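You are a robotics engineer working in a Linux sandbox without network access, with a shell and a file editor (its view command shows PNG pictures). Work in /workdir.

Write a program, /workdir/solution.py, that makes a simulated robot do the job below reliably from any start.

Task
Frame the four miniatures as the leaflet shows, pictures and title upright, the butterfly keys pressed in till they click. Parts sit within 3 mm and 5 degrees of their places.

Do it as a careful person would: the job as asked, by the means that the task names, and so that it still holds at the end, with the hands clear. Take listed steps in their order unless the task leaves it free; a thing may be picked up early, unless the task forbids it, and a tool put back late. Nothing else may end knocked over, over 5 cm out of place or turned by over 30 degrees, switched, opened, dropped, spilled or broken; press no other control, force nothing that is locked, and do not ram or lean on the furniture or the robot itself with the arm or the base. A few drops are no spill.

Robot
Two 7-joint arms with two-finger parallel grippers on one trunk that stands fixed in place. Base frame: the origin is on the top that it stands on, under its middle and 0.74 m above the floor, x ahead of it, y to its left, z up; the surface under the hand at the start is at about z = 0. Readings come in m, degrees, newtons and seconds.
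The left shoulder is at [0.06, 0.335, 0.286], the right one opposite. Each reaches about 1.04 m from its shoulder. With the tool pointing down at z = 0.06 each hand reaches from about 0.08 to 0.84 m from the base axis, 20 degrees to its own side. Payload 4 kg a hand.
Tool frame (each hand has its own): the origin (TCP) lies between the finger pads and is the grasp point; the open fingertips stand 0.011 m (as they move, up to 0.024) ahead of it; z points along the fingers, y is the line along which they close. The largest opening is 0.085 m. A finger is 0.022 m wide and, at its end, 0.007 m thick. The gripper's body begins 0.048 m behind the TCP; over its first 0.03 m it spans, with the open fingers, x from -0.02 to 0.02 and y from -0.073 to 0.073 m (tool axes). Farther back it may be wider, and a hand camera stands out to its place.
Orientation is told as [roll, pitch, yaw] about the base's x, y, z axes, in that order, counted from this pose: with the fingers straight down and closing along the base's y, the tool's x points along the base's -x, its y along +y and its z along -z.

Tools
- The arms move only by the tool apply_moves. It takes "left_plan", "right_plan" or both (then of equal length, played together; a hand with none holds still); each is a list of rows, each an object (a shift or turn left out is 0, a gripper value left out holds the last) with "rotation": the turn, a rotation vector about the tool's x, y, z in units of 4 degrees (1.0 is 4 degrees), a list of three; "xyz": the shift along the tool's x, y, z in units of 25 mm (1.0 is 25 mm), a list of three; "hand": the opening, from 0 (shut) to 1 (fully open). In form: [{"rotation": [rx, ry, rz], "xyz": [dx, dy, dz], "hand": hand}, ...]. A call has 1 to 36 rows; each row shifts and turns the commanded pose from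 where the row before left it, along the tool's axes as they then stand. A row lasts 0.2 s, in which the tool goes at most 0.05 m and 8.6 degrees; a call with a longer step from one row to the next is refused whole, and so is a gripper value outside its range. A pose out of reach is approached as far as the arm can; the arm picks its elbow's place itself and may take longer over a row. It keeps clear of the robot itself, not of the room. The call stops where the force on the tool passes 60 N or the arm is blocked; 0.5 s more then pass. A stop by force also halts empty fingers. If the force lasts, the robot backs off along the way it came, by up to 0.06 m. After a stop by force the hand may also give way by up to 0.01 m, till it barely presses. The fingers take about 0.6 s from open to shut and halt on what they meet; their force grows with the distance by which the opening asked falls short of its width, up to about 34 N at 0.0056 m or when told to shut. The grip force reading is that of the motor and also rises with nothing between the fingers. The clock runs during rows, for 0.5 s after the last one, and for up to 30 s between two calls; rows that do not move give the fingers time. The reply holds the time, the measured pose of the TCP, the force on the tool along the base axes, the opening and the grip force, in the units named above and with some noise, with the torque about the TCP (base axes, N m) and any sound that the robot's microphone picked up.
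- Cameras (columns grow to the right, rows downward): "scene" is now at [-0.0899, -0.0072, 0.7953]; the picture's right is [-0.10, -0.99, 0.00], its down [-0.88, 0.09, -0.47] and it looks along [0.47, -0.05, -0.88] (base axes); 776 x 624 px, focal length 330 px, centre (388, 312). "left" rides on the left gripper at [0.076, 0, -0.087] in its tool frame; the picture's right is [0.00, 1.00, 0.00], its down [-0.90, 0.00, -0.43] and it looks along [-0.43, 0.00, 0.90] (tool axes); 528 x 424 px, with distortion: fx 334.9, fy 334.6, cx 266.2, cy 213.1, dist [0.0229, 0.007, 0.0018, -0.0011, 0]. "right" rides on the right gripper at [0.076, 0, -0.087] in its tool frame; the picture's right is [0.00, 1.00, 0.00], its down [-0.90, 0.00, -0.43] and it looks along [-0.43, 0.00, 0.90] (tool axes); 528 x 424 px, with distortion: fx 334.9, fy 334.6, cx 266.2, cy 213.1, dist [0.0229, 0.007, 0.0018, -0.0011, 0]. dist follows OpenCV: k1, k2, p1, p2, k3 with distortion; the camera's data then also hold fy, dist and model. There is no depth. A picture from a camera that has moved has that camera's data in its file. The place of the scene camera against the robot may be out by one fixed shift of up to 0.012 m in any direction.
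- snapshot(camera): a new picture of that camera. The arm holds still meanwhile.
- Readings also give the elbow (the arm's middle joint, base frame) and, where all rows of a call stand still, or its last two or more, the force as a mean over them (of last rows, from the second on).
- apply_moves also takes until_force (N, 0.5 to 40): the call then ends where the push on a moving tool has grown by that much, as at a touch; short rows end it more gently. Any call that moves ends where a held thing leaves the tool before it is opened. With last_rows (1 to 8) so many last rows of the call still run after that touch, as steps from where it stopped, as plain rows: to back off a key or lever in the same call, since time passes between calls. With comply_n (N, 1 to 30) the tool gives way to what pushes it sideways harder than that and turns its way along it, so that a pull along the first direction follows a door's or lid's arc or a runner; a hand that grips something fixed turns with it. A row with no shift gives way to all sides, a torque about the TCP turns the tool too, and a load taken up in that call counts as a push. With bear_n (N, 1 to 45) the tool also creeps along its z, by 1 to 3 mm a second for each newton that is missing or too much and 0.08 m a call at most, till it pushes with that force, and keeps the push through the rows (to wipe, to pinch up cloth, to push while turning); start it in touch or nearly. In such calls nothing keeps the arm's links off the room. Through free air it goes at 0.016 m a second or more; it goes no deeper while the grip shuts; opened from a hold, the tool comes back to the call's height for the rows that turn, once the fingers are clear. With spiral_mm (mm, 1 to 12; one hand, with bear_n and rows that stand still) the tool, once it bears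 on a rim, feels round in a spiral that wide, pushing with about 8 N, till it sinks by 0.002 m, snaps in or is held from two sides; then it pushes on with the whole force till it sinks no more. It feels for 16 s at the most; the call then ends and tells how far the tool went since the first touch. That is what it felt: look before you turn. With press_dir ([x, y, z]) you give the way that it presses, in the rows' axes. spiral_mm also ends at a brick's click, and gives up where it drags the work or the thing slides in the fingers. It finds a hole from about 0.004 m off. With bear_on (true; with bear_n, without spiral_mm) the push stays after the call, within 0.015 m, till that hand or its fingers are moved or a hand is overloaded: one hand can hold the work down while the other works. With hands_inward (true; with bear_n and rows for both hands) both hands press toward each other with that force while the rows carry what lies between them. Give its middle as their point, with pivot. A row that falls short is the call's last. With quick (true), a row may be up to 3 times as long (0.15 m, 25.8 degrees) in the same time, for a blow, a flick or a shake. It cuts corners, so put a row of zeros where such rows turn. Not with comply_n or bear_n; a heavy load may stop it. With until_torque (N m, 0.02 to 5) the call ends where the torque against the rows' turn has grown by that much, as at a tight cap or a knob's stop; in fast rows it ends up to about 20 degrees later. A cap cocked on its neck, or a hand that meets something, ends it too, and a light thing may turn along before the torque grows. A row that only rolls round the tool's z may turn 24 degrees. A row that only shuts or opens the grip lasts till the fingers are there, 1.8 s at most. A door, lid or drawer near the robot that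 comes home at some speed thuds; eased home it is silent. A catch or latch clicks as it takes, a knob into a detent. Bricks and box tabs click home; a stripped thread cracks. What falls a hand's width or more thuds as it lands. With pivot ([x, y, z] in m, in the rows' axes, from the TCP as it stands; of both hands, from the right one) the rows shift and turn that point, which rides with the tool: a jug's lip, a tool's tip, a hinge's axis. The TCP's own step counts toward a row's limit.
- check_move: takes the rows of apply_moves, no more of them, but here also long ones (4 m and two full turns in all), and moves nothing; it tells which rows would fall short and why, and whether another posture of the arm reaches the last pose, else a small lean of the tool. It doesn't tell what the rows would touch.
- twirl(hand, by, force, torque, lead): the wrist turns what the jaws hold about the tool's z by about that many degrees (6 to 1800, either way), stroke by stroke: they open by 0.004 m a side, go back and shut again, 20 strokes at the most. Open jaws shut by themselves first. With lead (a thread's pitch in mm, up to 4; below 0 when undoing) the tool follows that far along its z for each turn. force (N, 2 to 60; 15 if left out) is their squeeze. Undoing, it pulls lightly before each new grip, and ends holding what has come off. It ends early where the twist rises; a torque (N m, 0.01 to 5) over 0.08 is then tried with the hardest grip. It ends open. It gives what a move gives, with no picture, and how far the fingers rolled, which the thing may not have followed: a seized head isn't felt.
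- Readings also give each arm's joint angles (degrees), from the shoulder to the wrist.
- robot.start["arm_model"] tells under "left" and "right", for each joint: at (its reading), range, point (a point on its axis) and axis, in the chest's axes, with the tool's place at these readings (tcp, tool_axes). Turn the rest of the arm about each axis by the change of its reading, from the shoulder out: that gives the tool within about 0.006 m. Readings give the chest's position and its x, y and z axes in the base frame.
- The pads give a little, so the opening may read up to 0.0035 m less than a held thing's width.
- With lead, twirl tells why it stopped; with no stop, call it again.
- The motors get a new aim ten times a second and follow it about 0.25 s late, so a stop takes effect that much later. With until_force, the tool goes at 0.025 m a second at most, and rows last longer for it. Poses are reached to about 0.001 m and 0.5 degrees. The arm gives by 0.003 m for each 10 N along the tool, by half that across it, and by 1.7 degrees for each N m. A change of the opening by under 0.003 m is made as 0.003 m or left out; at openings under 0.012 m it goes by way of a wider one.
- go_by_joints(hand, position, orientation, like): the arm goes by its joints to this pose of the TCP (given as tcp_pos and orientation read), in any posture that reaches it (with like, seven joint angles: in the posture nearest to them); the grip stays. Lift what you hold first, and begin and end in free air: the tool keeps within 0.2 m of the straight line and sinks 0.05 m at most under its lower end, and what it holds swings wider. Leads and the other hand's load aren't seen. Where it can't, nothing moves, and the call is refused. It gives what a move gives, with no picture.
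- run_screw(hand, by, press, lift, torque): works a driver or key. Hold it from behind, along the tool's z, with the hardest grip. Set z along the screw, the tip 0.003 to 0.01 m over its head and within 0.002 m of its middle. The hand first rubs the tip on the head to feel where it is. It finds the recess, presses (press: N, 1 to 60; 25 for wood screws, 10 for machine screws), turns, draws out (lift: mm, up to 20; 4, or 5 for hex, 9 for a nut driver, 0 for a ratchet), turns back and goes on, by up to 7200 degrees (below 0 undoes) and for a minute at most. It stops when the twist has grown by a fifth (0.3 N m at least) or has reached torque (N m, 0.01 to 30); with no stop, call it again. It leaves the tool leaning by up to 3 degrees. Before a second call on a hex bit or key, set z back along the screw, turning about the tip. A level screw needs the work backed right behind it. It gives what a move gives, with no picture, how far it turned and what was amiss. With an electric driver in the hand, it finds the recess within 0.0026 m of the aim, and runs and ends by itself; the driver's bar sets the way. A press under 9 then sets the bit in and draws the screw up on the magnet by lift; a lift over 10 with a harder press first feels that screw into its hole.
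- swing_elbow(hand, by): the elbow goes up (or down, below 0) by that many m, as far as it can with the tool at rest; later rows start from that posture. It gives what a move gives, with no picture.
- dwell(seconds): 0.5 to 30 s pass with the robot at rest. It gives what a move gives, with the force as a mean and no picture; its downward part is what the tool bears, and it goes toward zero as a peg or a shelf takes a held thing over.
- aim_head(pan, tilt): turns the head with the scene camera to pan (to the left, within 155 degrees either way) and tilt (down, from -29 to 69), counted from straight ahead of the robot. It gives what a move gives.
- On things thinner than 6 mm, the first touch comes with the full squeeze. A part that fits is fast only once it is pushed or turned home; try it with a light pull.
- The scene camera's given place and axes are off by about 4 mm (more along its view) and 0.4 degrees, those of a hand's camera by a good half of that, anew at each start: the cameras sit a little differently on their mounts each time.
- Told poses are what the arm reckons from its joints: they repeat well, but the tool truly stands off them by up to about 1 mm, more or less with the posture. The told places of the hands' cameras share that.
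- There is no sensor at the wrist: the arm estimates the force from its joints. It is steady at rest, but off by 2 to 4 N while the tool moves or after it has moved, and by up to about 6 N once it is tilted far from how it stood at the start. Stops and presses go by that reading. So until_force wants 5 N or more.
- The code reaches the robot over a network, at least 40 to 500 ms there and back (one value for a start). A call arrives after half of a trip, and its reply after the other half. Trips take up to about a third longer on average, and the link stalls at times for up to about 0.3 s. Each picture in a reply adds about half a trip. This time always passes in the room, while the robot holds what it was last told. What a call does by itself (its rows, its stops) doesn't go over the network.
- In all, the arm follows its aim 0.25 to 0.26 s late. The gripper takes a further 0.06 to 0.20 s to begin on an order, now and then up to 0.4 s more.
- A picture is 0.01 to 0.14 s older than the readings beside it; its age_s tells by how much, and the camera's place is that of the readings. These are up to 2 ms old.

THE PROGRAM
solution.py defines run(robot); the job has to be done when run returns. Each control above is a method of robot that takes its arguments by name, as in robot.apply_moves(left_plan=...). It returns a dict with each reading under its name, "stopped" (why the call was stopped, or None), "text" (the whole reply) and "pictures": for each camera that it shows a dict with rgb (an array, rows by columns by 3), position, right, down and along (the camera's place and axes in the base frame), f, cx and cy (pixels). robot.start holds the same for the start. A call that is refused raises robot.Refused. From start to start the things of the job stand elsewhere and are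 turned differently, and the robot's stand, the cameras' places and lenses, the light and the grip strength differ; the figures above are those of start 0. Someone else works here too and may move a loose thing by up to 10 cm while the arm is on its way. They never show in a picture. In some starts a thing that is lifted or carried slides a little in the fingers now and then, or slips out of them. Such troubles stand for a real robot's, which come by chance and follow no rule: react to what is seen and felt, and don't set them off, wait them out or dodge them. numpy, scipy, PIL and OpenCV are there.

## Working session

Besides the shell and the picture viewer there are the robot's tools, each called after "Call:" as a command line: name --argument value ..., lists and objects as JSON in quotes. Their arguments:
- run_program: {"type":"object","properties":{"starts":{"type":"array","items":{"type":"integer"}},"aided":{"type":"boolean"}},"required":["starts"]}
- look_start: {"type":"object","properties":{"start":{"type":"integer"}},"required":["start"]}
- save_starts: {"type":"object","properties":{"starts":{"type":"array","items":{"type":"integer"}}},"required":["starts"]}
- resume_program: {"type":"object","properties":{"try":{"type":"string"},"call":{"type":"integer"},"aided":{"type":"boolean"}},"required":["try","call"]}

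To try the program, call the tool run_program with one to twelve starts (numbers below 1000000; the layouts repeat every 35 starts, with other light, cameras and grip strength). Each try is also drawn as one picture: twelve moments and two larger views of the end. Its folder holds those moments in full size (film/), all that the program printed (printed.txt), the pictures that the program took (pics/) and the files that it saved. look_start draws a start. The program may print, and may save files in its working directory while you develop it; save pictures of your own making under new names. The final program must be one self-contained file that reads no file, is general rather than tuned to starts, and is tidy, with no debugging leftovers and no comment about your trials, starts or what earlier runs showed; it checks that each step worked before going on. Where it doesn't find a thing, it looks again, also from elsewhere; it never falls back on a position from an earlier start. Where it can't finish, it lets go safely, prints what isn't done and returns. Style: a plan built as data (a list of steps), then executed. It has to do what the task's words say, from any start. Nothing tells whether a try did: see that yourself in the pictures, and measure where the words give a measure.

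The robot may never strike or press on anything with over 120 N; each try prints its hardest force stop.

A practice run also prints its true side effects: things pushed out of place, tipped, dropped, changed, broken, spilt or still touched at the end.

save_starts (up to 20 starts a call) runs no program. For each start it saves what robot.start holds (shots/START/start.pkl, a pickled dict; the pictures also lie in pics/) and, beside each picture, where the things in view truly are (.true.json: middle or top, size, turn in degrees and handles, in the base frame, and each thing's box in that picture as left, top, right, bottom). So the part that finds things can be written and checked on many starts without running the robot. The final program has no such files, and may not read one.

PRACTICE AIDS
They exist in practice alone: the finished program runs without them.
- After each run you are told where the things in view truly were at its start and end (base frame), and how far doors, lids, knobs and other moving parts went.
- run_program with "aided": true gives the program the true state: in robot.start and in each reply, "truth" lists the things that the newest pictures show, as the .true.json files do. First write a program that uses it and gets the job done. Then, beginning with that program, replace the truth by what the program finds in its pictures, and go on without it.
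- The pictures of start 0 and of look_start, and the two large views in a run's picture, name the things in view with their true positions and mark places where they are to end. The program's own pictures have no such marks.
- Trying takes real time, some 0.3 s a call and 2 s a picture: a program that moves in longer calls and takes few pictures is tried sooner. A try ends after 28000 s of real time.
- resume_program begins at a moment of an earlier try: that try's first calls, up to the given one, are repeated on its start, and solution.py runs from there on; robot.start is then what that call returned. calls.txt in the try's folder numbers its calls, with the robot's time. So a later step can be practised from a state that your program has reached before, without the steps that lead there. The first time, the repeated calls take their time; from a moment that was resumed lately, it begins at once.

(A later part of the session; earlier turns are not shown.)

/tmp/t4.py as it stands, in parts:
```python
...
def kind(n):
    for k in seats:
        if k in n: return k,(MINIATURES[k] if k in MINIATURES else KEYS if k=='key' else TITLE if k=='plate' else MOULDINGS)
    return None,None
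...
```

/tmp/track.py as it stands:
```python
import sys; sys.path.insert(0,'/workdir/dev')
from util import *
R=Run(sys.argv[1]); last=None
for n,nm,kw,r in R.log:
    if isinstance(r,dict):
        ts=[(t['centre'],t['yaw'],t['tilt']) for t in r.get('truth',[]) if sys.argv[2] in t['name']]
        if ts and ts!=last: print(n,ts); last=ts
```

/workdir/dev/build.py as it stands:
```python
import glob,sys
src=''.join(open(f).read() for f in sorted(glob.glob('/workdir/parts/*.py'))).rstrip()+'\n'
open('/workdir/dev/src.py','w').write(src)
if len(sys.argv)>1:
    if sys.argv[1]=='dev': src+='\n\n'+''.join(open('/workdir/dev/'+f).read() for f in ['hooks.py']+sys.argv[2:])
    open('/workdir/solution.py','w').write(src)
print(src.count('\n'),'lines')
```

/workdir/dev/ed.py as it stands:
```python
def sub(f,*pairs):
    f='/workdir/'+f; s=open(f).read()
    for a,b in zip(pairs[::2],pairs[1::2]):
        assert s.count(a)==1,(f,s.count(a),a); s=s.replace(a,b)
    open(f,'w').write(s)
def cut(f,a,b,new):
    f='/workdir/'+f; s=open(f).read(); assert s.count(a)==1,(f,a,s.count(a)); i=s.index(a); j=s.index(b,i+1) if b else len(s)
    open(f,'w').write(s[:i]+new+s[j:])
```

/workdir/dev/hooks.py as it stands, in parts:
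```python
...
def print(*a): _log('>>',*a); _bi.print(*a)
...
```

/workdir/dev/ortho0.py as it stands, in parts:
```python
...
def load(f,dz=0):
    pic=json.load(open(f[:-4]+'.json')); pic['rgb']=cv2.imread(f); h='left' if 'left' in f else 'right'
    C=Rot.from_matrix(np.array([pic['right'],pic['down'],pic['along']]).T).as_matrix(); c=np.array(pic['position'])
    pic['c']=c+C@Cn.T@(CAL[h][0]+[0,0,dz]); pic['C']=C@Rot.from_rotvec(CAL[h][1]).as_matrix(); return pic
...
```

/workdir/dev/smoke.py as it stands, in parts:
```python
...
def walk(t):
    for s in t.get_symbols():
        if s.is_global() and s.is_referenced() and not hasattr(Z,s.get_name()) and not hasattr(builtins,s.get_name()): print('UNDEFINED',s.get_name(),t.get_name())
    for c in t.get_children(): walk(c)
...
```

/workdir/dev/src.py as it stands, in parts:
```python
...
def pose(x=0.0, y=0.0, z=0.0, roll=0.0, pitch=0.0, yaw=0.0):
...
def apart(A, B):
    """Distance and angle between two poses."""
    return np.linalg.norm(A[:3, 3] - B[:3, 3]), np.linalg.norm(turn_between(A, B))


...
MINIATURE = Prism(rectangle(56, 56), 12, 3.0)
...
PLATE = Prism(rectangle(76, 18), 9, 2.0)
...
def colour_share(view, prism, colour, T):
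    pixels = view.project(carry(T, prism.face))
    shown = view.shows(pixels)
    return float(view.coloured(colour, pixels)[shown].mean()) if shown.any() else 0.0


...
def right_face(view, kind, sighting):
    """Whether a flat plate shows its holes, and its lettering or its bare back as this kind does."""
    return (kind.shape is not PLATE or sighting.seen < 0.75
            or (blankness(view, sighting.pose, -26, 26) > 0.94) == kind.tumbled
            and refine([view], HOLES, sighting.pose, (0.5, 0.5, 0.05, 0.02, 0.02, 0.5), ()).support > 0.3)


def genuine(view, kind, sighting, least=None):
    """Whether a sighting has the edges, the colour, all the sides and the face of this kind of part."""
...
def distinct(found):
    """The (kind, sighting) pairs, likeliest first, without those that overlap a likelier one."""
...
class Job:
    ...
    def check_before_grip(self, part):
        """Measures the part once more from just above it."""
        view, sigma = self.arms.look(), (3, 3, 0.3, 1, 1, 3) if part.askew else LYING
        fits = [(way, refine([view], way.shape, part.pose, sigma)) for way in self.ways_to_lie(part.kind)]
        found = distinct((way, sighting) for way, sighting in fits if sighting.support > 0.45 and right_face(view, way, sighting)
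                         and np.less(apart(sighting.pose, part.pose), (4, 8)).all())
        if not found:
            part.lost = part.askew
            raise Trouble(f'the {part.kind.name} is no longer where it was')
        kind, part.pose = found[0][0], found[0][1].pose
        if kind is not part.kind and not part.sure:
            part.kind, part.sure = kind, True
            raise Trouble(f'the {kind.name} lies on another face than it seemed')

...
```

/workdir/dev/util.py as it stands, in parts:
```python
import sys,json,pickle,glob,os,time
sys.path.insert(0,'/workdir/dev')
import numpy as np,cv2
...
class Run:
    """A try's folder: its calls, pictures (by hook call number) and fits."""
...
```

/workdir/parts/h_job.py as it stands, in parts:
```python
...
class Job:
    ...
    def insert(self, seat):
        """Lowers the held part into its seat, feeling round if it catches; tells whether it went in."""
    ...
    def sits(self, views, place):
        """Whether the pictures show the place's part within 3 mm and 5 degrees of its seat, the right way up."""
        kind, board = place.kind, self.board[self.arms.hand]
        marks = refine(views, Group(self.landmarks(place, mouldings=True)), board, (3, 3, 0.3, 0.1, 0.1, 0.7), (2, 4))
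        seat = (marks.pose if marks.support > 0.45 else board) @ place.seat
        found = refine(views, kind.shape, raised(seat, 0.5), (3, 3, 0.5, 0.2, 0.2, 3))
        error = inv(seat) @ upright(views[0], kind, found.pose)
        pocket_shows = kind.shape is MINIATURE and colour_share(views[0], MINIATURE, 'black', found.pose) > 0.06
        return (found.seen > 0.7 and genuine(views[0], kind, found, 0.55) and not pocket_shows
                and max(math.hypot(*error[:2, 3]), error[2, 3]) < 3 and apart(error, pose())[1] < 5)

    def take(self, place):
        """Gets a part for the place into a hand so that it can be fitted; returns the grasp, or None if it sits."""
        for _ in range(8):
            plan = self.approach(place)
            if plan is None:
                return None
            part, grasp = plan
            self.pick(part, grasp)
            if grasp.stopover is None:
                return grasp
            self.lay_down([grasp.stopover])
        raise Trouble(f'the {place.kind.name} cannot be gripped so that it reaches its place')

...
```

```bash
cd /workdir && cat > /tmp/e.py <<'EOF'
import sys; sys.path.insert(0,'/workdir/dev')
from ed import *
f='parts/h_job.py'
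cut(f,"        pocket_shows = kind.shape","    def take(self",'''        shift, turn = math.hypot(*error[:2, 3]), apart(error, pose())[1]
        if kind.shape is MINIATURE and (shift > 2.2 or turn > 1.3 or colour_share(views[0], MINIATURE, 'black', found.pose) > 0.06):
            return False    # it is not down in its pocket, which leaves it less play than this
        return found.seen > 0.7 and genuine(views[0], kind, found, 0.55) and max(shift, error[2, 3]) < 3 and turn < 5

''')
EOF
python3 /tmp/e.py; python3 dev/build.py; grep -n -B8 -A10 "not square" runs/020_start108/log.txt | cut -c1-190; cat > /tmp/route.py <<'EOF'
import sys; sys.path.insert(0,'/workdir/dev')
from util import *
import re
for d in sorted(glob.glob('/workdir/runs/019_*')+glob.glob('/workdir/runs/020_*')):
    t=open(d+'/log.txt').read()
    print(os.path.basename(d),'refused',t.count('REFUSED'),'spirals',t.count('spiral_mm'),'bear45',t.count("'bear_n': 45"),'38',t.count("'until_force': 38"),'laydowns',t.count("'until_force': 6}"),'snaps',t.count('snap\''))
EOF
python3 /tmp/route.py
```

```text
1666 lines
174-111 snapshot left
175-     fit check_before_grip MOULDING [245.73, -275.74, -0.0, 0.0, 0.0, 2.45] d [3.17, -1.39, -0.0, 0.0, 0.0, 0.01] sup 0.47 seen 0.95
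176-112 apply l {'until_force': 8.0} t 230.3 [255.8, -274.6, 30.7] [-0.1, -0.1, -177.4] F [-0.8, -1.1, 1.2] w 45.3 0.0 [63, 62, -22, 59, 22, 62, -87]  
177-113 apply l  t 231.8 [255.7, -274.6, 30.8] [-0.1, -0.1, -177.4] F [-0.5, -1.4, 1.1] w 32.0 23.3 [63, 62, -22, 59, 22, 62, -87]  
178-114 apply l  t 233.4 [255.5, -274.8, 91.3] [-0.1, -0.2, -177.4] F [-0.2, 1.5, -1.0] w 32.0 22.6 [63, 58, -22, 57, 20, 69, -85]  
179-115 go_by l  t 239.4 [299.3, 135.8, 94.0] [-0.2, -0.1, 90.0] F [-0.9, -1.5, -0.4] w 32.0 22.4 [7, 28, -43, 128, 34, 35, 15]  
180-116 snapshot left
181-     fit held moulding [299.72, 145.77, 63.22, 0.2, 2.58, -90.75] d [0.04, 0.31, 0.02, -0.0, 2.57, -0.76] sup 0.33 seen 0.48
182:>> fit the pinned moulding: the moulding is not square in the fingers
183-117 go_by l  t 248.0 [340.1, 329.6, 90.8] [0.0, -0.3, 0.0] F [0.4, -0.8, -1.7] w 32.0 22.6 [-36, 27, -46, 133, 38, 33, 140]  
184-118 apply l  t 248.9 [340.5, 330.6, 61.0] [0.0, -0.3, 0.0] F [-1.8, -0.6, 0.2] w 32.0 22.5 [-30, 31, -39, 135, 46, 27, 133]  
185-119 apply l {'until_force': 6} t 252.1 [339.4, 329.9, 30.7] [0.1, -0.1, 0.0] F [-0.8, -1.2, 1.1] w 32.0 22.6 [-22, 35, -29, 137, 54, 20, 124] stopped in row 13 (left hand): touch 
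186-120 apply l  t 253.5 [340.0, 330.2, 30.6] [0.1, -0.1, 0.0] F [-1.0, -1.1, 0.4] w 37.3 0.1 [-22, 35, -30, 137, 54, 20, 125]  
187-121 apply l  t 254.8 [339.9, 330.0, 65.5] [0.1, -0.2, 0.0] F [-0.2, -0.2, -2.5] w 37.5 0.0 [-30, 31, -40, 135, 45, 28, 133]  
188-122 apply l  t 255.8 [339.6, 329.9, 84.6] [0.1, -0.2, 0.0] F [-1.0, -0.6, -2.4] w 37.5 0.2 [-35, 28, -45, 134, 40, 32, 138]  
189-123 apply l  t 258.4 [339.7, 329.8, 84.6] [0.1, -0.1, 0.0] F [-1.1, -0.6, -2.3] w 84.9 0.1 [-35, 28, -45, 134, 40, 32, 138]  
190-124 go_by l  t 262.5 [512.8, 317.5, 160.7] [0.1, 0.0, 84.2] F [-2.9, 0.4, 0.2] w 84.9 0.0 [-21, 33, -35, 97, 22, 57, 75]  
191-125 snapshot left
192-     fit inspect MOULDING [350.0, 330.35, 0.0, -0.0, 0.0, 178.79] d [-0.0, -0.16, 0.0, -0.0, 0.0, -1.21] sup 0.13 seen 0.57
019_start70 refused 0 spirals 1 bear45 0 38 0 laydowns 0 snaps 4
019_start71 refused 0 spirals 2 bear45 0 38 0 laydowns 0 snaps 4
019_start72 refused 0 spirals 1 bear45 0 38 0 laydowns 1 snaps 4
019_start73 refused 0 spirals 2 bear45 0 38 0 laydowns 4 snaps 4
019_start74 refused 0 spirals 0 bear45 0 38 0 laydowns 0 snaps 4
019_start75 refused 0 spirals 0 bear45 0 38 0 laydowns 0 snaps 4
019_start76 refused 0 spirals 0 bear45 0 38 0 laydowns 0 snaps 4
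019_start77 refused 0 spirals 0 bear45 0 38 0 laydowns 1 snaps 4
019_start78 refused 0 spirals 1 bear45 0 38 0 laydowns 0 snaps 4
019_start79 refused 0 spirals 0 bear45 0 38 0 laydowns 1 snaps 4
019_start80 refused 0 spirals 0 bear45 0 38 0 laydowns 0 snaps 0
019_start81 refused 0 spirals 2 bear45 0 38 0 laydowns 0 snaps 4
020_start107 refused 0 spirals 0 bear45 0 38 0 laydowns 1 snaps 4
020_start108 refused 0 spirals 1 bear45 0 38 0 laydowns 1 snaps 4
020_start73 refused 0 spirals 2 bear45 0 38 0 laydowns 0 snaps 4
020_start80 refused 0 spirals 0 bear45 0 38 0 laydowns 2 snaps 4
020_start82 refused 0 spirals 0 bear45 0 38 0 laydowns 0 snaps 4
020_start83 refused 0 spirals 0 bear45 0 38 0 laydowns 0 snaps 4
020_start84 refused 0 spirals 0 bear45 0 38 0 laydowns 0 snaps 4
020_start85 refused 0 spirals 0 bear45 0 38 0 laydowns 0 snaps 4
020_start86 refused 0 spirals 0 bear45 0 38 0 laydowns 0 snaps 4
020_start87 refused 0 spirals 0 bear45 0 38 0 laydowns 0 snaps 4
020_start88 refused 0 spirals 0 bear45 0 38 0 laydowns 0 snaps 3
020_start89 refused 0 spirals 1 bear45 0 38 0 laydowns 0 snaps 4
```

```bash
cd /workdir && python3 /tmp/track.py 020_start108 pinned | head -8; for d in runs/019_* runs/020_*; do grep -B5 -A1 "spiral_mm" $d/log.txt | grep -v "snapshot\|'until_force': 8.0} t.*XXX" | awk -v d=$d '/fit held/{h=$3" "$4} /spiral/{print d, h, prev; print "      ->", $0} {prev=$0}' | sed -e 's/ \[[-0-9]*, [-0-9]*, [-0-9]*, [-0-9]*, [-0-9]*, [-0-9]*, [-0-9]*\].*//' -e "s/{'[a-z_]*': [^}]*}//" -e 's/runs\///' | cut -c1-150; done
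```

```text
0 [([0.243, -0.275, 0.016], 3.0, 0)]
110 [([0.277, -0.274, 0.016], 3.0, 0)]
111 [([0.3, -0.274, 0.016], 3.0, 0)]
112 [([0.339, -0.273, 0.016], 3.0, 0)]
113 [([0.339, -0.272, 0.016], 2.0, 0)]
114 [([0.339, -0.272, 0.076], 2.0, 0)]
115 [([0.299, 0.052, 0.076], -91.0, 2)]
117 [([0.257, 0.33, 0.072], 179.0, 2)]
019_start70 title plate 244 apply l  t 502.3 [248.6, -71.1, 72.5] [-0.1, 0.2, 89.6] F [1.9, -1.1, -0.3] w 18.0 43.2
      -> 245 apply l  t 520.0 [249.7, -68.5, 62.7] [0.1, 0.3, 88.8] F [-5.0, 2.4, 9.2] w 18.0 42.8
019_start71 butterfly key 197 apply l  t 498.1 [440.8, -166.3, 66.5] [0.2, 0.2, 134.9] F [-2.9, 0.6, 8.3] w 22.1 27.9
      -> 198 apply l  t 504.0 [442.0, -163.9, 61.1] [-0.1, 0.5, 135.4] F [-0.6, -1.4, 1.4] w 22.1 28.0
019_start71 butterfly key 290 apply l  t 700.5 [257.2, -161.6, 68.8] [0.0, 19.8, 45.0] F [-1.8, -3.5, 1.3] w 22.1 27.8
      -> 291 apply l  t 706.6 [253.2, -160.1, 63.2] [0.0, 19.6, 45.1] F [0.0, -2.2, 4.4] w 22.1 28.0
019_start72 butterfly key 267 apply l  t 580.9 [249.6, -165.6, 66.2] [0.0, 0.2, 44.9] F [1.2, -0.3, 0.8] w 22.0 30.8
      -> 268 apply l  t 598.5 [247.1, -163.9, 61.3] [-0.6, 0.4, 45.0] F [-1.8, -4.4, 6.5] w 22.0 30.7
019_start73 moulding [390.73, 174 apply l  t 370.0 [441.1, 127.6, 65.1] [-0.3, 19.8, 89.4] F [1.3, -0.8, 1.0] w 32.0 33.8
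      -> 175 apply l  t 384.7 [435.9, 126.9, 56.3] [-1.8, 19.4, 92.1] F [2.8, -1.2, -0.9] w 32.0 33.7
019_start73 butterfly key 234 apply r  t 498.2 [437.2, 220.8, 68.9] [-0.1, 20.3, -135.5] F [-1.2, -0.7, 6.9] w 22.0 34.2
      -> 235 apply r  t 515.1 [436.1, 218.0, 64.2] [-0.2, 20.8, -134.8] F [4.7, 7.4, 3.8] w 22.0 34.0
019_start78 butterfly key 211 apply l  t 427.2 [249.5, 24.9, 66.7] [0.0, 0.2, 135.0] F [1.2, -1.0, 0.4] w 22.0 44.6
      -> 212 apply l  t 433.0 [246.6, 27.1, 61.5] [0.0, 0.2, 134.7] F [1.9, -2.1, -0.2] w 22.0 44.5
019_start81 moulding [299.75, 108 apply r  t 293.9 [248.0, -252.3, 57.9] [-0.3, -20.0, -89.5] F [-1.3, -1.4, 0.5] w 31.8 42.1
      -> 109 apply r  t 300.8 [249.2, -249.8, 48.9] [-0.4, -20.1, -90.1] F [0.8, 1.2, 3.5] w 31.8 41.8
019_start81 butterfly key 169 apply r  t 433.8 [441.5, -364.9, 66.9] [0.1, -0.3, -44.7] F [-1.9, -0.6, -1.3] w 22.0 42.0
      -> 170 apply r  t 437.1 [442.1, -366.3, 61.6] [0.3, 0.1, -44.5] F [0.5, -0.1, 0.8] w 22.0 41.7
020_start108 butterfly key 241 apply r  t 500.0 [434.8, 218.4, 68.9] [0.2, 20.0, -134.9] F [0.0, 1.6, 2.8] w 22.1 22.8
      -> 242 apply r  t 517.6 [432.5, 220.7, 63.3] [0.0, 20.2, -134.6] F [2.4, 0.8, 5.6] w 22.1 22.9
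020_start73 moulding [390.04, 127 apply l  t 289.8 [440.5, 127.7, 64.2] [0.2, 19.4, 90.3] F [1.1, -0.6, 1.5] w 32.0 34.2
      -> 128 apply l  t 306.6 [441.6, 128.3, 53.4] [0.1, 19.0, 90.2] F [1.6, 0.0, 0.5] w 32.0 33.7
020_start73 butterfly key 182 apply r  t 412.4 [438.5, 220.2, 68.6] [-0.1, 20.2, -135.3] F [-1.2, -2.2, 5.2] w 22.0 33.4
      -> 183 apply r  t 429.3 [433.8, 218.4, 64.0] [0.1, 20.0, -134.9] F [2.1, -2.6, 8.9] w 22.0 34.4
020_start89 title plate 273 apply l  t 554.5 [246.7, -71.4, 71.5] [0.0, -0.1, -90.1] F [-0.3, -0.6, 4.1] w 18.1 41.2
      -> 274 apply l  t 572.4 [246.9, -69.9, 61.5] [0.1, -0.4, -90.9] F [-1.8, -3.5, 8.9] w 18.1 40.5
```

```bash
cd /workdir && cat > /tmp/cbg.py <<'EOF'
import sys; sys.path.insert(0,'/workdir/dev')
from util import *
rows=[]
for d in sorted(glob.glob('/workdir/runs/01[5789]_*')+glob.glob('/workdir/runs/020_*')):
    name=os.path.basename(d); R=Run(name); best={}
    for f in R.fits:
        if f['who']=='check_before_grip' and isinstance(f['shape'],str):
            if f['n'] not in best or f['support']>best[f['n']]['support']: best[f['n']]=f
    for n,f in best.items():
        rows.append((f['shape'],f['support'],apart(f['pose'],f['guess'])[0],name,n,f['seen']))
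for k in sorted({r[0] for r in rows}):
    a=sorted(r for r in rows if r[0]==k); print(k,len(a),[(round(float(r[1]),2),round(float(r[2]),1),r[3][1:].replace('_start','/'),r[4]) for r in a[:9] if r[1]<0.72])
EOF
python3 /tmp/cbg.py
```

```text
KEY 128 [(0.0, 2.9, '20/83', 160), (0.67, 0.1, '20/108', 255), (0.67, 0.1, '15/19', 154), (0.69, 0.3, '20/80', 189), (0.69, 0.5, '19/78', 204), (0.7, 0.3, '20/88', 167), (0.71, 0.3, '19/75', 179), (0.71, 0.3, '15/15', 160), (0.71, 0.3, '20/73', 196)]
KEY_ON_SIDE 13 []
KEY_UPSIDE_DOWN 5 []
MINIATURE 152 [(0.06, 4.1, '20/89', 27), (0.13, 1.5, '19/79', 81), (0.16, 1.7, '20/107', 23), (0.19, 4.5, '20/80', 41), (0.21, 3.8, '20/87', 71), (0.24, 4.1, '20/84', 24), (0.72, 0.2, '15/13', 26)]
MOULDING 168 [(0.47, 3.5, '20/108', 111), (0.49, 2.0, '18/9', 378), (0.63, 0.7, '15/13', 116), (0.65, 1.0, '19/76', 128), (0.67, 1.0, '17/19', 80), (0.69, 0.4, '19/74', 134), (0.69, 2.9, '19/81', 147), (0.69, 0.8, '19/76', 143), (0.7, 0.1, '19/76', 97)]
MOULDING_ON_LONG_SIDE 4 [(0.03, 6.4, '18/9', 175), (0.45, 1.2, '18/46', 345), (0.67, 3.8, '17/16', 136)]
MOULDING_ON_SHORT_SIDE 22 [(0.39, 0.3, '18/46', 298), (0.45, 1.3, '18/46', 391), (0.47, 0.1, '18/46', 340), (0.66, 1.0, '17/19', 47), (0.67, 0.2, '18/46', 232), (0.68, 0.2, '18/46', 226), (0.68, 0.2, '18/46', 282), (0.69, 0.8, '18/46', 208), (0.7, 3.8, '18/17', 124)]
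PLATE 40 [(0.55, 0.4, '19/74', 304), (0.57, 0.4, '19/70', 237), (0.59, 1.0, '19/71', 306), (0.63, 0.7, '15/19', 322), (0.63, 0.2, '20/108', 303), (0.64, 0.5, '19/77', 268), (0.65, 0.5, '20/87', 260), (0.67, 0.5, '20/82', 257), (0.69, 0.8, '19/73', 341)]
PLATE_ON_SIDE 15 [(0.7, 3.6, '15/18', 423)]
```

```bash
cd /workdir && cat > /tmp/e.py <<'EOF'
import sys; sys.path.insert(0,'/workdir/dev')
from ed import *
f='parts/h_job.py'
sub(f,'''        found = distinct((way, sighting) for way, sighting in fits if sighting.support > 0.45 and right_face(view, way, sighting)
                         and np.less(apart(sighting.pose, part.pose), (4, 8)).all())
''','''        found = distinct((way, sighting) for way, sighting in fits
                         if sighting.support > (0.45 if way.shape is PLATE else 0.55) and right_face(view, way, sighting)
                         and np.less(apart(sighting.pose, part.pose), (4, 8)).all())
''')
EOF
python3 /tmp/e.py; python3 dev/build.py; grep -n "pan" parts/*.py; python3 - <<'EOF'
import pickle,glob
for f in sorted(glob.glob('/workdir/shots/*/start.pkl'),key=lambda f:int(f.split('/')[3])):
    s=pickle.load(open(f,'rb')); print(f.split('/')[3],[ (k,v) for k,v in s.items() if 'head' in k],s['chest position'],end='; ')
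import ast,collections
src=open('/workdir/dev/src.py').read(); t=ast.parse(src)
names=collections.Counter()
for n in ast.walk(t):
    if isinstance(n,ast.Name) and isinstance(n.ctx,ast.Load): names[n.id]+=1
    if isinstance(n,ast.Attribute) and isinstance(n.ctx,ast.Load): names[n.attr]+=1
print()
for n in ast.walk(t):
    if isinstance(n,(ast.FunctionDef,ast.ClassDef)) and not names[n.name]: print('unused def',n.name)
    if isinstance(n,ast.Name) and isinstance(n.ctx,ast.Store) and not names[n.id]: print('unused',n.id,n.lineno)
    if isinstance(n,ast.Attribute) and isinstance(n.ctx,ast.Store) and not names[n.attr]: print('unused attr',n.attr,n.lineno)
L=[len(l) for l in src.split('\n')]; print([ (w,sum(x>w for x in L)) for w in (100,110,120,125,130,140)])
EOF
which black autopep8 pyflakes flake8 pylint ruff
```

```text
1667 lines
parts/d_arms.py:119:    def __init__(self, board, leaflet, waiting=None, pan=0.0):
parts/d_arms.py:125:            self.robot[hand] = np.vstack([moved_balls(pose(yaw=pan), MAST), base_balls(hand), base_balls(idle),
0 [('head pan, tilt', [-5.9, 62.1])] [-0.0002, -0.0, 0.2859]; 1 [('head pan, tilt', [-4.4, 64.0])] [-0.0, -0.0001, 0.2858]; 2 [('head pan, tilt', [-8.2, 60.5])] [0.0001, -0.0001, 0.2858]; 3 [('head pan, tilt', [18.8, 63.7])] [0.0, 0.0001, 0.2859]; 4 [('head pan, tilt', [-11.7, 67.2])] [-0.0001, -0.0001, 0.2858]; 5 [('head pan, tilt', [-8.5, 68.0])] [0.0001, 0.0, 0.2856]; 6 [('head pan, tilt', [-10.8, 68.0])] [0.0, -0.0001, 0.2859]; 7 [('head pan, tilt', [-2.8, 60.7])] [0.0002, 0.0, 0.2859]; 8 [('head pan, tilt', [-4.8, 63.9])] [0.0, -0.0001, 0.2858]; 9 [('head pan, tilt', [-14.7, 62.7])] [-0.0001, -0.0001, 0.2857]; 10 [('head pan, tilt', [-9.6, 60.5])] [-0.0001, 0.0002, 0.2857]; 11 [('head pan, tilt', [-35.8, 65.5])] [-0.0002, -0.0001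, 0.2858]; 12 [('head pan, tilt', [12.1, 62.8])] [-0.0001, -0.0001, 0.2859]; 13 [('head pan, tilt', [-31.9, 63.4])] [-0.0001, -0.0002, 0.2858]; 14 [('head pan, tilt', [-6.8, 53.5])] [-0.0, 0.0, 0.2858]; 15 [('head pan, tilt', [17.0, 61.8])] [-0.0001, 0.0002, 0.2857]; 16 [('head pan, tilt', [28.6, 58.8])] [0.0001, -0.0, 0.2857]; 17 [('head pan, tilt', [-1.8, 61.2])] [0.0001, 0.0, 0.2857]; 18 [('head pan, tilt', [-2.6, 68.8])] [-0.0001, -0.0001, 0.2856]; 19 [('head pan, tilt', [-3.4, 68.8])] [-0.0, 0.0002, 0.2857]; 
unused def run
unused def __init__
unused def __init__
unused def __init__
unused def __init__
unused def __init__
unused def __init__
unused def __init__
unused _ 404
unused _ 366
unused _ 485
unused _ 1366
unused _ 1521
unused _ 1541
unused _ 1612
unused _ 1090
unused _ 183
unused _ 150
unused _ 150
unused _ 151
unused _ 151
unused _ 152
unused _ 152
unused _ 152
unused _ 979
unused _ 329
[(100, 157), (110, 81), (120, 36), (125, 16), (130, 7), (140, 0)]which: no black in (/usr/local/sbin:/usr/local/bin:/usr/sbin:/usr/bin:/sbin:/bin)
which: no autopep8 in (/usr/local/sbin:/usr/local/bin:/usr/sbin:/usr/bin:/sbin:/bin)
which: no pyflakes in (/usr/local/sbin:/usr/local/bin:/usr/sbin:/usr/bin:/sbin:/bin)
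which: no flake8 in (/usr/local/sbin:/usr/local/bin:/usr/sbin:/usr/bin:/sbin:/bin)
which: no pylint in (/usr/local/sbin:/usr/local/bin:/usr/sbin:/usr/bin:/sbin:/bin)
which: no ruff in (/usr/local/sbin:/usr/local/bin:/usr/sbin:/usr/bin:/sbin:/bin)
```

```bash
cd /workdir && wc -l parts/*.py && cat parts/a_geometry.py parts/b_shapes.py
```

```text
   83 parts/a_geometry.py
  122 parts/b_shapes.py
  210 parts/c_vision.py
  196 parts/d_arms.py
  151 parts/e_kinds.py
  176 parts/f_motion.py
  159 parts/g_telling.py
  570 parts/h_job.py
 1667 total
"""Frames the four miniatures: pictures, mouldings, butterfly keys and title plate.

Lengths are in mm and angles in degrees; a pose is a 4 x 4 matrix in the robot's base frame.
A part's own frame has its origin under its middle, x along its length and y towards the top
of its picture or title.  The board's frame has its origin on the middle of the frame back.
"""
import collections
import contextlib
import itertools
import math
from dataclasses import dataclass, replace

import cv2
import numpy as np
from scipy.optimize import least_squares, linear_sum_assignment
from scipy.spatial.transform import Rotation


# ---------------------------------------------------------------- poses

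def pose(x=0.0, y=0.0, z=0.0, roll=0.0, pitch=0.0, yaw=0.0):
    sr, sp, sy = (math.sin(math.radians(a)) for a in (roll, pitch, yaw))
    cr, cp, cy = (math.cos(math.radians(a)) for a in (roll, pitch, yaw))
    return np.array([[cy * cp, cy * sp * sr - sy * cr, cy * sp * cr + sy * sr, x],
                     [sy * cp, sy * sp * sr + cy * cr, sy * sp * cr - cy * sr, y],
                     [-sp, cp * sr, cp * cr, z],
                     [0.0, 0.0, 0.0, 1.0]])


def inv(T):
    out = np.eye(4)
    out[:3, :3] = T[:3, :3].T
    out[:3, 3] = -T[:3, :3].T @ T[:3, 3]
    return out


def carry(T, points):
    return np.asarray(points, float) @ T[:3, :3].T + T[:3, 3]


def raised(T, height):
    return pose(z=height) @ T


def yaw_of(T):
    return math.degrees(math.atan2(T[1, 0], T[0, 0]))


def lean_of(T):
    return math.degrees(math.acos(np.clip(T[2, 2], -1, 1)))


def turn_between(A, B):
    """The rotation vector, in A's axes, that takes A's orientation to B's."""
    return np.degrees(Rotation.from_matrix(A[:3, :3].T @ B[:3, :3]).as_rotvec())


def apart(A, B):
    """Distance and angle between two poses."""
    return np.linalg.norm(A[:3, 3] - B[:3, 3]), np.linalg.norm(turn_between(A, B))


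def between(A, B, share):
    out = np.eye(4)
    out[:3, :3] = A[:3, :3] @ Rotation.from_rotvec(np.radians(turn_between(A, B)) * share).as_matrix()
    out[:3, 3] = A[:3, 3] + (B[:3, 3] - A[:3, 3]) * share
    return out


def nearest_on(path, point):
    """The pose on a chain of poses that lies nearest to a point."""
    poses = [between(A, B, share) for A, B in zip(path, path[1:]) for share in np.linspace(0, 1, 13)]
    return min(poses, key=lambda T: math.dist(T[:3, 3], point))


def box(xs, ys, zs):
    return np.array(list(itertools.product(xs, ys, zs)), float)


def rectangle(length, width):
    return np.array([(-1, -1), (1, -1), (1, 1), (-1, 1)]) * (length / 2, width / 2)


# ---------------------------------------------------------------- shapes

class Prism:
    """An upright solid with a counter-clockwise outline, seen by its edges.

    Its foot may be smaller than its top by `chamfer`.  `profile` gives an uneven top as (distances
    from the middle, heights)."""

    def __init__(self, outline, height, spacing, foot_weight=0.3, chamfer=0.0, profile=None, most=200):
        self.outline, self.height, self.foot_weight = np.array(outline, float), height, foot_weight
        self.half = abs(self.outline).max(axis=0)
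        self.radius = np.linalg.norm(self.outline, axis=1).max()
        points, along = [], []
        for a, b in zip(self.outline, np.roll(self.outline, -1, axis=0)):
            length = np.linalg.norm(b - a)
            for s in np.linspace(1.3, length - 1.3, min(most, max(2, round(length / spacing)))):
                x, y = a + (b - a) * s / length
                points.append([x, y, np.interp(abs(x), *profile) if profile else height])
                along.append([*((b - a) / length), 0.0])
        self.points, self.along = np.array(points), np.array(along)
        self.outward = np.cross(self.along, (0, 0, 1))
        self.feet = self.points * (1, 1, 0) - chamfer * self.outward
        hull = cv2.convexHull(self.outline.astype(np.float32))
        self.exposed = np.array([cv2.pointPolygonTest(hull, (p[0], p[1]), True) < 3.2 for p in points])
        self.corners = np.array([(x, y, z) for x, y in hull[:, 0] for z in (0, height)])
        grid = box(*(np.arange(-half, half, max(1.5, self.radius / 25)) for half in self.half), [height])
        self.face = grid[self.depth(grid) > 1.2]

    def depth(self, points):
        """How far inside the outline each point lies; below zero outside."""
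        contour = self.outline.astype(np.float32)
        return np.array([cv2.pointPolygonTest(contour, (p[0], p[1]), True) for p in points])

    def edges(self, eye):
        """Points, directions and weights of the edges that show from `eye`."""
        sight = eye - self.points
        side_px = 335 * self.height * (sight * self.outward).sum(axis=1) / (sight ** 2).sum(axis=1)
        foot = (side_px > 3) & self.exposed & (self.foot_weight > 0)
        weight = np.where((side_px > 0.5) & (side_px <= 3), 0.3, 1.0)
        return (np.vstack([self.points, self.feet[foot]]), np.vstack([self.along, self.along[foot]]),
                np.concatenate([weight, np.full(foot.sum(), self.foot_weight)]))


class Round:
    """A peg or pin, given as rings of (radius, height) and seen by its silhouette."""

    def __init__(self, *rings):
        self.rings = np.array(rings, float)
        angles = np.radians(np.arange(0, 360, 22.5))
        self.outward = np.column_stack([np.cos(angles), np.sin(angles)])

    def edges(self, eye):
        shear = self.outward @ (-eye[:2] / eye[2])
        ring = self.rings[np.argmax(self.rings[:, 0] + np.outer(shear, self.rings[:, 1]), axis=1)]
        along = np.column_stack([-self.outward[:, 1], self.outward[:, 0], np.zeros(len(ring))])
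        return np.column_stack([self.outward * ring[:, :1], ring[:, 1]]), along, np.ones(len(ring))


class Group:
    """Several shapes, each with its pose."""

    def __init__(self, members):
        self.members = list(members)

    def edges(self, eye):
        found = [(T, *shape.edges(carry(inv(T), eye))) for shape, T in self.members]
        return (np.vstack([carry(T, points) for T, points, _, _ in found]),
                np.vstack([along @ T[:3, :3].T for T, _, along, _ in found]),
                np.concatenate([weight for _, _, _, weight in found]))


def mirrored(right_half):
    return list(right_half) + [(-x, y) for x, y in reversed(right_half)]


def butterfly(length, width, waist):
    return [(side * x, side * y) for side in (1, -1) for x, y in ((length / 2, width / 2), (0, waist / 2), (-length / 2, width / 2))]


MINIATURE = Prism(rectangle(56, 56), 12, 3.0)
MOULDING = Prism(mirrored([(111.4, -16), (98.7, -3.3), (93.0, -13.1), (83.5, -3.8), (93.4, 2.0), (79.4, 16)]), 22, 3.0)
MOULDING_ON_SHORT_SIDE = Prism(rectangle(222.8, 22), 32, 3.0)
MOULDING_ON_LONG_SIDE = Prism(rectangle(222.8, 22), 32, 3.0, profile=((79.4, 111.4), (32, 0)))
MOULDING_TOP = Prism(MOULDING.outline, 22, 1.5, foot_weight=0)
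KEY = Prism(butterfly(22, 12.3, 6.0), 13, 1.2, chamfer=0.7)
KEY_UPSIDE_DOWN = Prism(butterfly(20.6, 10.8, 4.7), 13, 1.2, chamfer=-0.7)
KEY_ON_SIDE = Prism(rectangle(22, 12.8), 12.4, 1.2, foot_weight=0, profile=((0, 11), (9.3, 12.4)))
KEY_ON_END = Prism(rectangle(12.6, 12.6), 22, 1.0, foot_weight=0)
RECESS = Prism(butterfly(23, 13.4, 7), 9.5, 1.0, foot_weight=0)
PLATE = Prism(rectangle(76, 18), 9, 2.0)
PLATE_ON_SIDE = Prism(rectangle(76, 9), 18, 2.0, foot_weight=0.6)
JIG_BASE = Prism(rectangle(259, 259), 6, 6.0, foot_weight=0)
JIG_RIM = Prism(rectangle(241.6, 241.6), 12, 6.0, foot_weight=0)
BOARD = Prism(rectangle(224, 224), 15, 6.0, foot_weight=0)
LEAFLET_FOOT = Prism(rectangle(420, 24), 0, 8.0)
LEAFLET = np.array([(x, -12 + 142 * up, 265 * up) for x in np.linspace(-210, 210, 22) for up in np.linspace(0, 1, 16)])
PEG = Round((3, 0), (3, 7), (2, 9))
PEGS = [pose(yaw=side) @ pose(x, -96) for side in (0, 90, 180, 270) for x in (-50, 50)]
PINS = [(Round((1.5, 31)), pose(x)) for x in (-31, 31)]
HOLES = Group((Round((2.5, PLATE.height)), T) for _, T in PINS)
# What is measured of a part in the fingers stresses the features that fix it along the jaws.
IN_HAND = {MINIATURE: MINIATURE,
           MOULDING: Prism(MOULDING.outline, 22, 1.5, most=50),
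           KEY: Prism(KEY.outline, 13, 1.2, foot_weight=1, chamfer=0.7),
           PLATE: Group([(PLATE, pose()), (HOLES, pose())])}

# A colour is one or more ranges of log(R/G), log(B/G) and log(G), each counted from the bench's own colour.
ANY = (-9, 9)
GLARE = ((0.07, 0.50), (-1.1, 0.12), (0.15, 9))
COLOURS = {
    'green': [((-9, -0.10), (-9, -0.28), ANY)],
    'yellow': [((0.10, 0.60), (-9, -0.80), (-0.1, 9))],
    'red': [((0.72, 9), (-9, 0.15), ANY)],
    'blue': [((-9, 0.10), (0.25, 9), (-1.0, 9))],
    'dark wood': [((0.24, 0.85), (-0.32, 0.30), (-9, -0.12))],
    'pale wood': [((0.15, 0.48), (-0.40, 0.02), (-0.15, 9)), GLARE],
    'brass': [((0.17, 0.55), (-1.1, -0.30), (-0.55, 9)), GLARE],
    'black': [((-0.1, 0.35), (-0.1, 0.5), (-9, -0.45))],
    'paper': [((0.04, 0.35), (0.0, 0.35), (-0.05, 9))],
}
```

```bash
cd /workdir && cat parts/c_vision.py
```

```text
# ---------------------------------------------------------------- seeing

def told_pose(picture):
    T = pose(*(1000 * np.array(picture['position'])))
    T[:3, :3] = Rotation.from_matrix(np.array([picture['right'], picture['down'], picture['along']]).T).as_matrix()
    return T


class View:
    """One picture and the pose of the camera that took it."""

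    def __init__(self, picture, camera):
        self.pose = camera
        self.focal = np.array([picture['f'], picture.get('fy', picture['f'])])
        self.centre = np.array([picture['cx'], picture['cy']])
        self.dist = picture.get('dist', (0, 0, 0, 0, 0))
        self.image = np.asarray(picture['rgb'], np.float32)
        self.free = np.zeros(self.image.shape[:2], np.uint8)
        self.free[3:-3, 3:-3] = 1
        red, green, blue = np.moveaxis(np.log(cv2.GaussianBlur(self.image, (0, 0), 0.7) + 4), 2, 0)
        tones = np.dstack([red - green, blue - green, green])
        self.tones = tones - self.bench_tone(tones[::4, ::4].reshape(-1, 3))

    @staticmethod
    def bench_tone(tones):
        """The commonest greenish colour in the picture."""
        greenness = -tones[:, 0] - tones[:, 1]
        tones = tones[(greenness > 0.2) & (greenness < 0.62) & (tones[:, 2] > 4.0)]
        if len(tones) < 50:
            return np.array([-0.14, -0.2, 5.0], np.float32)
        counts, a, b = np.histogram2d(tones[:, 0], tones[:, 1], bins=50, range=[(-0.6, 0.4), (-0.7, 0.3)])
        i, j = np.unravel_index(cv2.GaussianBlur(counts, (0, 0), 1).argmax(), counts.shape)
        near = np.hypot(tones[:, 0] - a[i] - 0.01, tones[:, 1] - b[j] - 0.01) < 0.06
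        return np.median(tones[near], axis=0)

    def pixels(self, points):
        """Where points given in the camera's frame show."""
        depth = np.maximum(points[..., 2], 1.0)
        x, y = np.clip(points[..., 0] / depth, -3, 3), np.clip(points[..., 1] / depth, -3, 3)
        k1, k2, p1, p2, k3 = self.dist
        r2 = x * x + y * y
        gain = 1 + r2 * (k1 + r2 * (k2 + r2 * k3))
        return np.stack([x * gain + 2 * p1 * x * y + p2 * (r2 + 2 * x * x),
                         y * gain + 2 * p2 * x * y + p1 * (r2 + 2 * y * y)], axis=-1) * self.focal + self.centre

    def project(self, points):
        return self.pixels(carry(inv(self.pose), points))

    @staticmethod
    def sample(image, pixels, mode=cv2.INTER_LINEAR):
        grid = pixels.astype(np.float32)
        if grid.ndim == 2:
            return cv2.remap(image, grid[None], None, mode)[0]
        return cv2.remap(image, grid, None, mode)

    def shows(self, pixels):
        return self.sample(self.free, pixels, cv2.INTER_NEAREST) > 0

    def hide(self, points, margin=3):
        """Marks what the convex hull of these points covers as not to be used."""
        points = carry(inv(self.pose), points)
        ahead = points[abs(points[:, :2]).max(axis=1) < 3 * points[:, 2]]
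        if len(ahead):
            hull = cv2.convexHull(self.pixels(ahead).round().astype(np.int32))
            cv2.fillConvexPoly(self.free, hull, 0)
            cv2.polylines(self.free, [hull], True, 0, 2 * margin)

    def coloured(self, colour, pixels):
        """How well the picture has this colour at these pixels, from 0 to 1."""
        tones = self.sample(self.tones, pixels)
        inside = [np.minimum(tones - low, high - tones).min(axis=-1) for low, high in np.swapaxes(COLOURS[colour], 1, 2)]
        return np.clip(np.max(inside, axis=0) / 0.08 + 0.5, 0, 1)

    def brightness(self, T, xs, ys, z):
        """The picture's brightness on a grid in the frame T; rows follow ys."""
        grid = box(xs, ys, [z]).reshape(len(xs), len(ys), 3).swapaxes(0, 1)
        return self.sample(self.image, self.project(carry(T, grid))).mean(axis=-1)

    def trace(self, shape, T, reach):
        """Finds the edges of a shape with pose T in the camera's frame, up to `reach` pixels off."""
        points, along, weight = shape.edges(inv(T)[:3, 3])
        at = self.pixels(carry(T, points))
        tangent = self.pixels(carry(T, points + 0.1 * along)) - at
        tangent /= np.linalg.norm(tangent, axis=1, keepdims=True) + 1e-9
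        normal = tangent[:, ::-1] * (1, -1)
        keep = self.shows(at)
        if not keep.any():
            return points[keep], normal[keep], at[keep], weight[keep], weight[keep], 0.0
        seen = weight[keep].sum() / weight.sum()
        points, weight, at, tangent, normal = (v[keep] for v in (points, weight, at, tangent, normal))
        offsets = np.arange(-reach - 1, reach + 1.1, 0.5)
        line = at[:, None] + offsets[:, None] * normal[:, None]
        profile = sum(self.sample(self.image, line + s * tangent[:, None], cv2.INTER_CUBIC) for s in (-1, 0, 1)) / 3
        slope = np.sqrt(((profile[:, 2:] - profile[:, :-2]) ** 2).mean(axis=2))
        before, middle, after = slope[:, :-2], slope[:, 1:-1], slope[:, 2:]
        offsets = offsets[2:-2]
        peaks = np.where((middle >= before) & (middle > after), middle, 0)
        rows = np.arange(len(points))
        best = np.argmax(np.sqrt(peaks) * np.exp(-0.5 * (offsets / reach) ** 2), axis=1)
        before, middle, after = before[rows, best], middle[rows, best], after[rows, best]
        shift = offsets[best] + np.clip(0.25 * (before - after) / np.minimum(before - 2 * middle + after, -1e-6), -0.25, 0.25)
        contrast = peaks[rows, best] / (profile.mean(axis=(1, 2)) + 30)
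        return points, normal, at + shift[:, None] * normal, weight, np.clip((contrast - 0.02) / 0.04, 0, 1), seen


@dataclass
class Sighting:
    pose: np.ndarray
    support: float = 0.0    # share of the visible edges that the picture has
    seen: float = 0.0       # share of the edges that is visible


def fit_edges(views, shape, guess, sigma, x):
    """Moves the shape by x = (shift, turn), expected within `sigma` of zero, onto its edges."""
    starts = [inv(view.pose) @ guess for view in views]
    for reach in (4, 2.5, 1.5, 1.5):
        traces = [view.trace(shape, start @ pose(*x), reach) for view, start in zip(views, starts)]
        weight, strength = (np.concatenate([trace[i] for trace in traces]) for i in (3, 4))
        if len(weight) < 8:
            return Sighting(guess)

        def misses(x):
            return np.concatenate([((view.pixels(carry(start @ pose(*x), points)) - found) * normal).sum(axis=1)
                                   for view, start, (points, normal, found, *_) in zip(views, starts, traces)])

        miss = misses(x)
        slopes = np.column_stack([(misses(x + 0.01 * step) - miss) / 0.01 for step in np.eye(6)])
        change = np.zeros(6)
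        for scale in (reach, reach / 2, reach / 3, reach / 3):
            w = 200 * weight / weight.sum() * strength / (1 + ((miss + slopes @ change) / scale) ** 2) ** 2
            change = np.linalg.solve(slopes.T @ (slopes * w[:, None]) + np.diag(sigma ** -2),
                                     -slopes.T @ (miss * w) - x / sigma ** 2)
        x = x + change
    support = (weight * strength * np.exp(-0.5 * (misses(x) / 0.7) ** 2)).sum() / weight.sum()
    return Sighting(guess @ pose(*x), support, np.mean([trace[5] for trace in traces]))


# How far a fit may stray from its guess: shifts along, then turns about, x, y and z.
LYING = (20, 20, 0.05, 0.02, 0.02, 20)
ASKEW = (20, 20, 15, 15, 15, 20)


def refine(views, shape, guess, sigma=LYING, rings=(2,), heights=(0,)):
    """The best edge fit that is found from the guess and from rings of starts round it."""
    shifts = [(0, 0)] + [(radius * math.cos(a), radius * math.sin(a)) for radius in rings
                         for a in np.linspace(0, 2 * math.pi, max(6, round(1.5 * radius)), endpoint=False)]
    fits = [fit_edges(views, shape, guess, np.array(sigma, float), np.array([x, y, z, 0, 0, 0.0]))
            for x, y in shifts for z in heights]
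    return max(fits, key=lambda sighting: sighting.support)


def colour_share(view, prism, colour, T):
    pixels = view.project(carry(T, prism.face))
    shown = view.shows(pixels)
    return float(view.coloured(colour, pixels)[shown].mean()) if shown.any() else 0.0


def weakest_side(view, prism, T):
    """The support that the picture gives to the least supported visible side of a prism."""
    local = inv(view.pose) @ T
    points, normal, found, weight, strength, _ = view.trace(prism, local, 2)
    misses = ((view.pixels(carry(local, points)) - found) * normal).sum(axis=1)
    agreement = strength * np.exp(-0.5 * misses ** 2)
    across = points[:, :2] / prism.half
    side = np.argmax(np.hstack([across, -across]), axis=1)
    return min((np.average(agreement[side == i], weights=weight[side == i]) for i in range(4) if (side == i).sum() > 3), default=0)


def stencil(prism, yaw, step, size):
    """What the top of a prism looks like to `sweep`: edge directions, its face and a ring round it."""
    T, out = pose(yaw=yaw), np.zeros((size, size, 4), np.float32)
    cells = np.round(carry(T, prism.points)[:, :2] / step).astype(int) + size // 2
    normal = prism.outward @ T[:3, :3].T
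    angle = 2 * np.arctan2(normal[:, 1], normal[:, 0])
    np.add.at(out, (cells[:, 1], cells[:, 0], 0), np.cos(angle) / len(cells))
    np.add.at(out, (cells[:, 1], cells[:, 0], 1), np.sin(angle) / len(cells))
    ring = (prism.points + 14 * prism.outward)[prism.exposed]
    for channel, points in ((2, prism.face), (3, ring)):
        cells = np.round(carry(T, points)[:, :2] / step).astype(int) + size // 2
        np.add.at(out, (cells[:, 1], cells[:, 0], channel), 1 / len(cells))
    return out


def sweep(view, prism, colour, centre, half, step, yaws, floor=0.0, count=4):
    """The likeliest poses, with scores, of a prism that lies at height `floor` within `half` of `centre`."""
    pad = math.ceil((prism.radius + 15) / step)
    xs, ys = (centre[i] + step * np.arange(-round(half[i] / step) - pad, round(half[i] / step) + pad + 1) for i in (0, 1))
    pixels = view.project(np.dstack([*np.meshgrid(xs, ys), np.full((len(ys), len(xs)), floor + prism.height)]))
    shown = view.shows(pixels)
    image = np.log(view.sample(cv2.GaussianBlur(view.image, (0, 0), 0.8), pixels) + 20)
    gx, gy = (cv2.Sobel(image, cv2.CV_32F, i, 1 - i) / 8 for i in (1, 0))
    scale = shown / ((gx * gx + gy * gy).sum(axis=2) + 0.06 ** 2)
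    tint = view.coloured(colour, pixels) * shown
    features = np.dstack([(gx * gx - gy * gy).sum(axis=2) * scale, 2 * (gx * gy).sum(axis=2) * scale,
                          0.7 * tint, -0.5 * tint]).astype(np.float32)
    scores = np.array([cv2.matchTemplate(features, stencil(prism, yaw, step, 2 * pad + 1), cv2.TM_CCORR) for yaw in yaws])
    scores *= cv2.dilate(tint, np.ones((9, 9)))[pad:-pad, pad:-pad] > 0.5
    found = []
    for _ in range(count):
        k, j, i = np.unravel_index(scores.argmax(), scores.shape)
        T = pose(xs[i + pad], ys[j + pad], floor, yaw=yaws[k])
        found.append((float(scores[k, j, i]), T))
        taken = np.zeros(scores.shape[1:], np.uint8)
        hull = cv2.convexHull(((carry(T, prism.corners)[:, :2] - (xs[pad], ys[pad])) / step).round().astype(np.int32))
        cv2.fillConvexPoly(taken, hull, 1)
        cv2.polylines(taken, [hull], True, 1, round(2 * (prism.half.min() + 4) / step))
        scores[:, taken > 0] = -1
    return found
```

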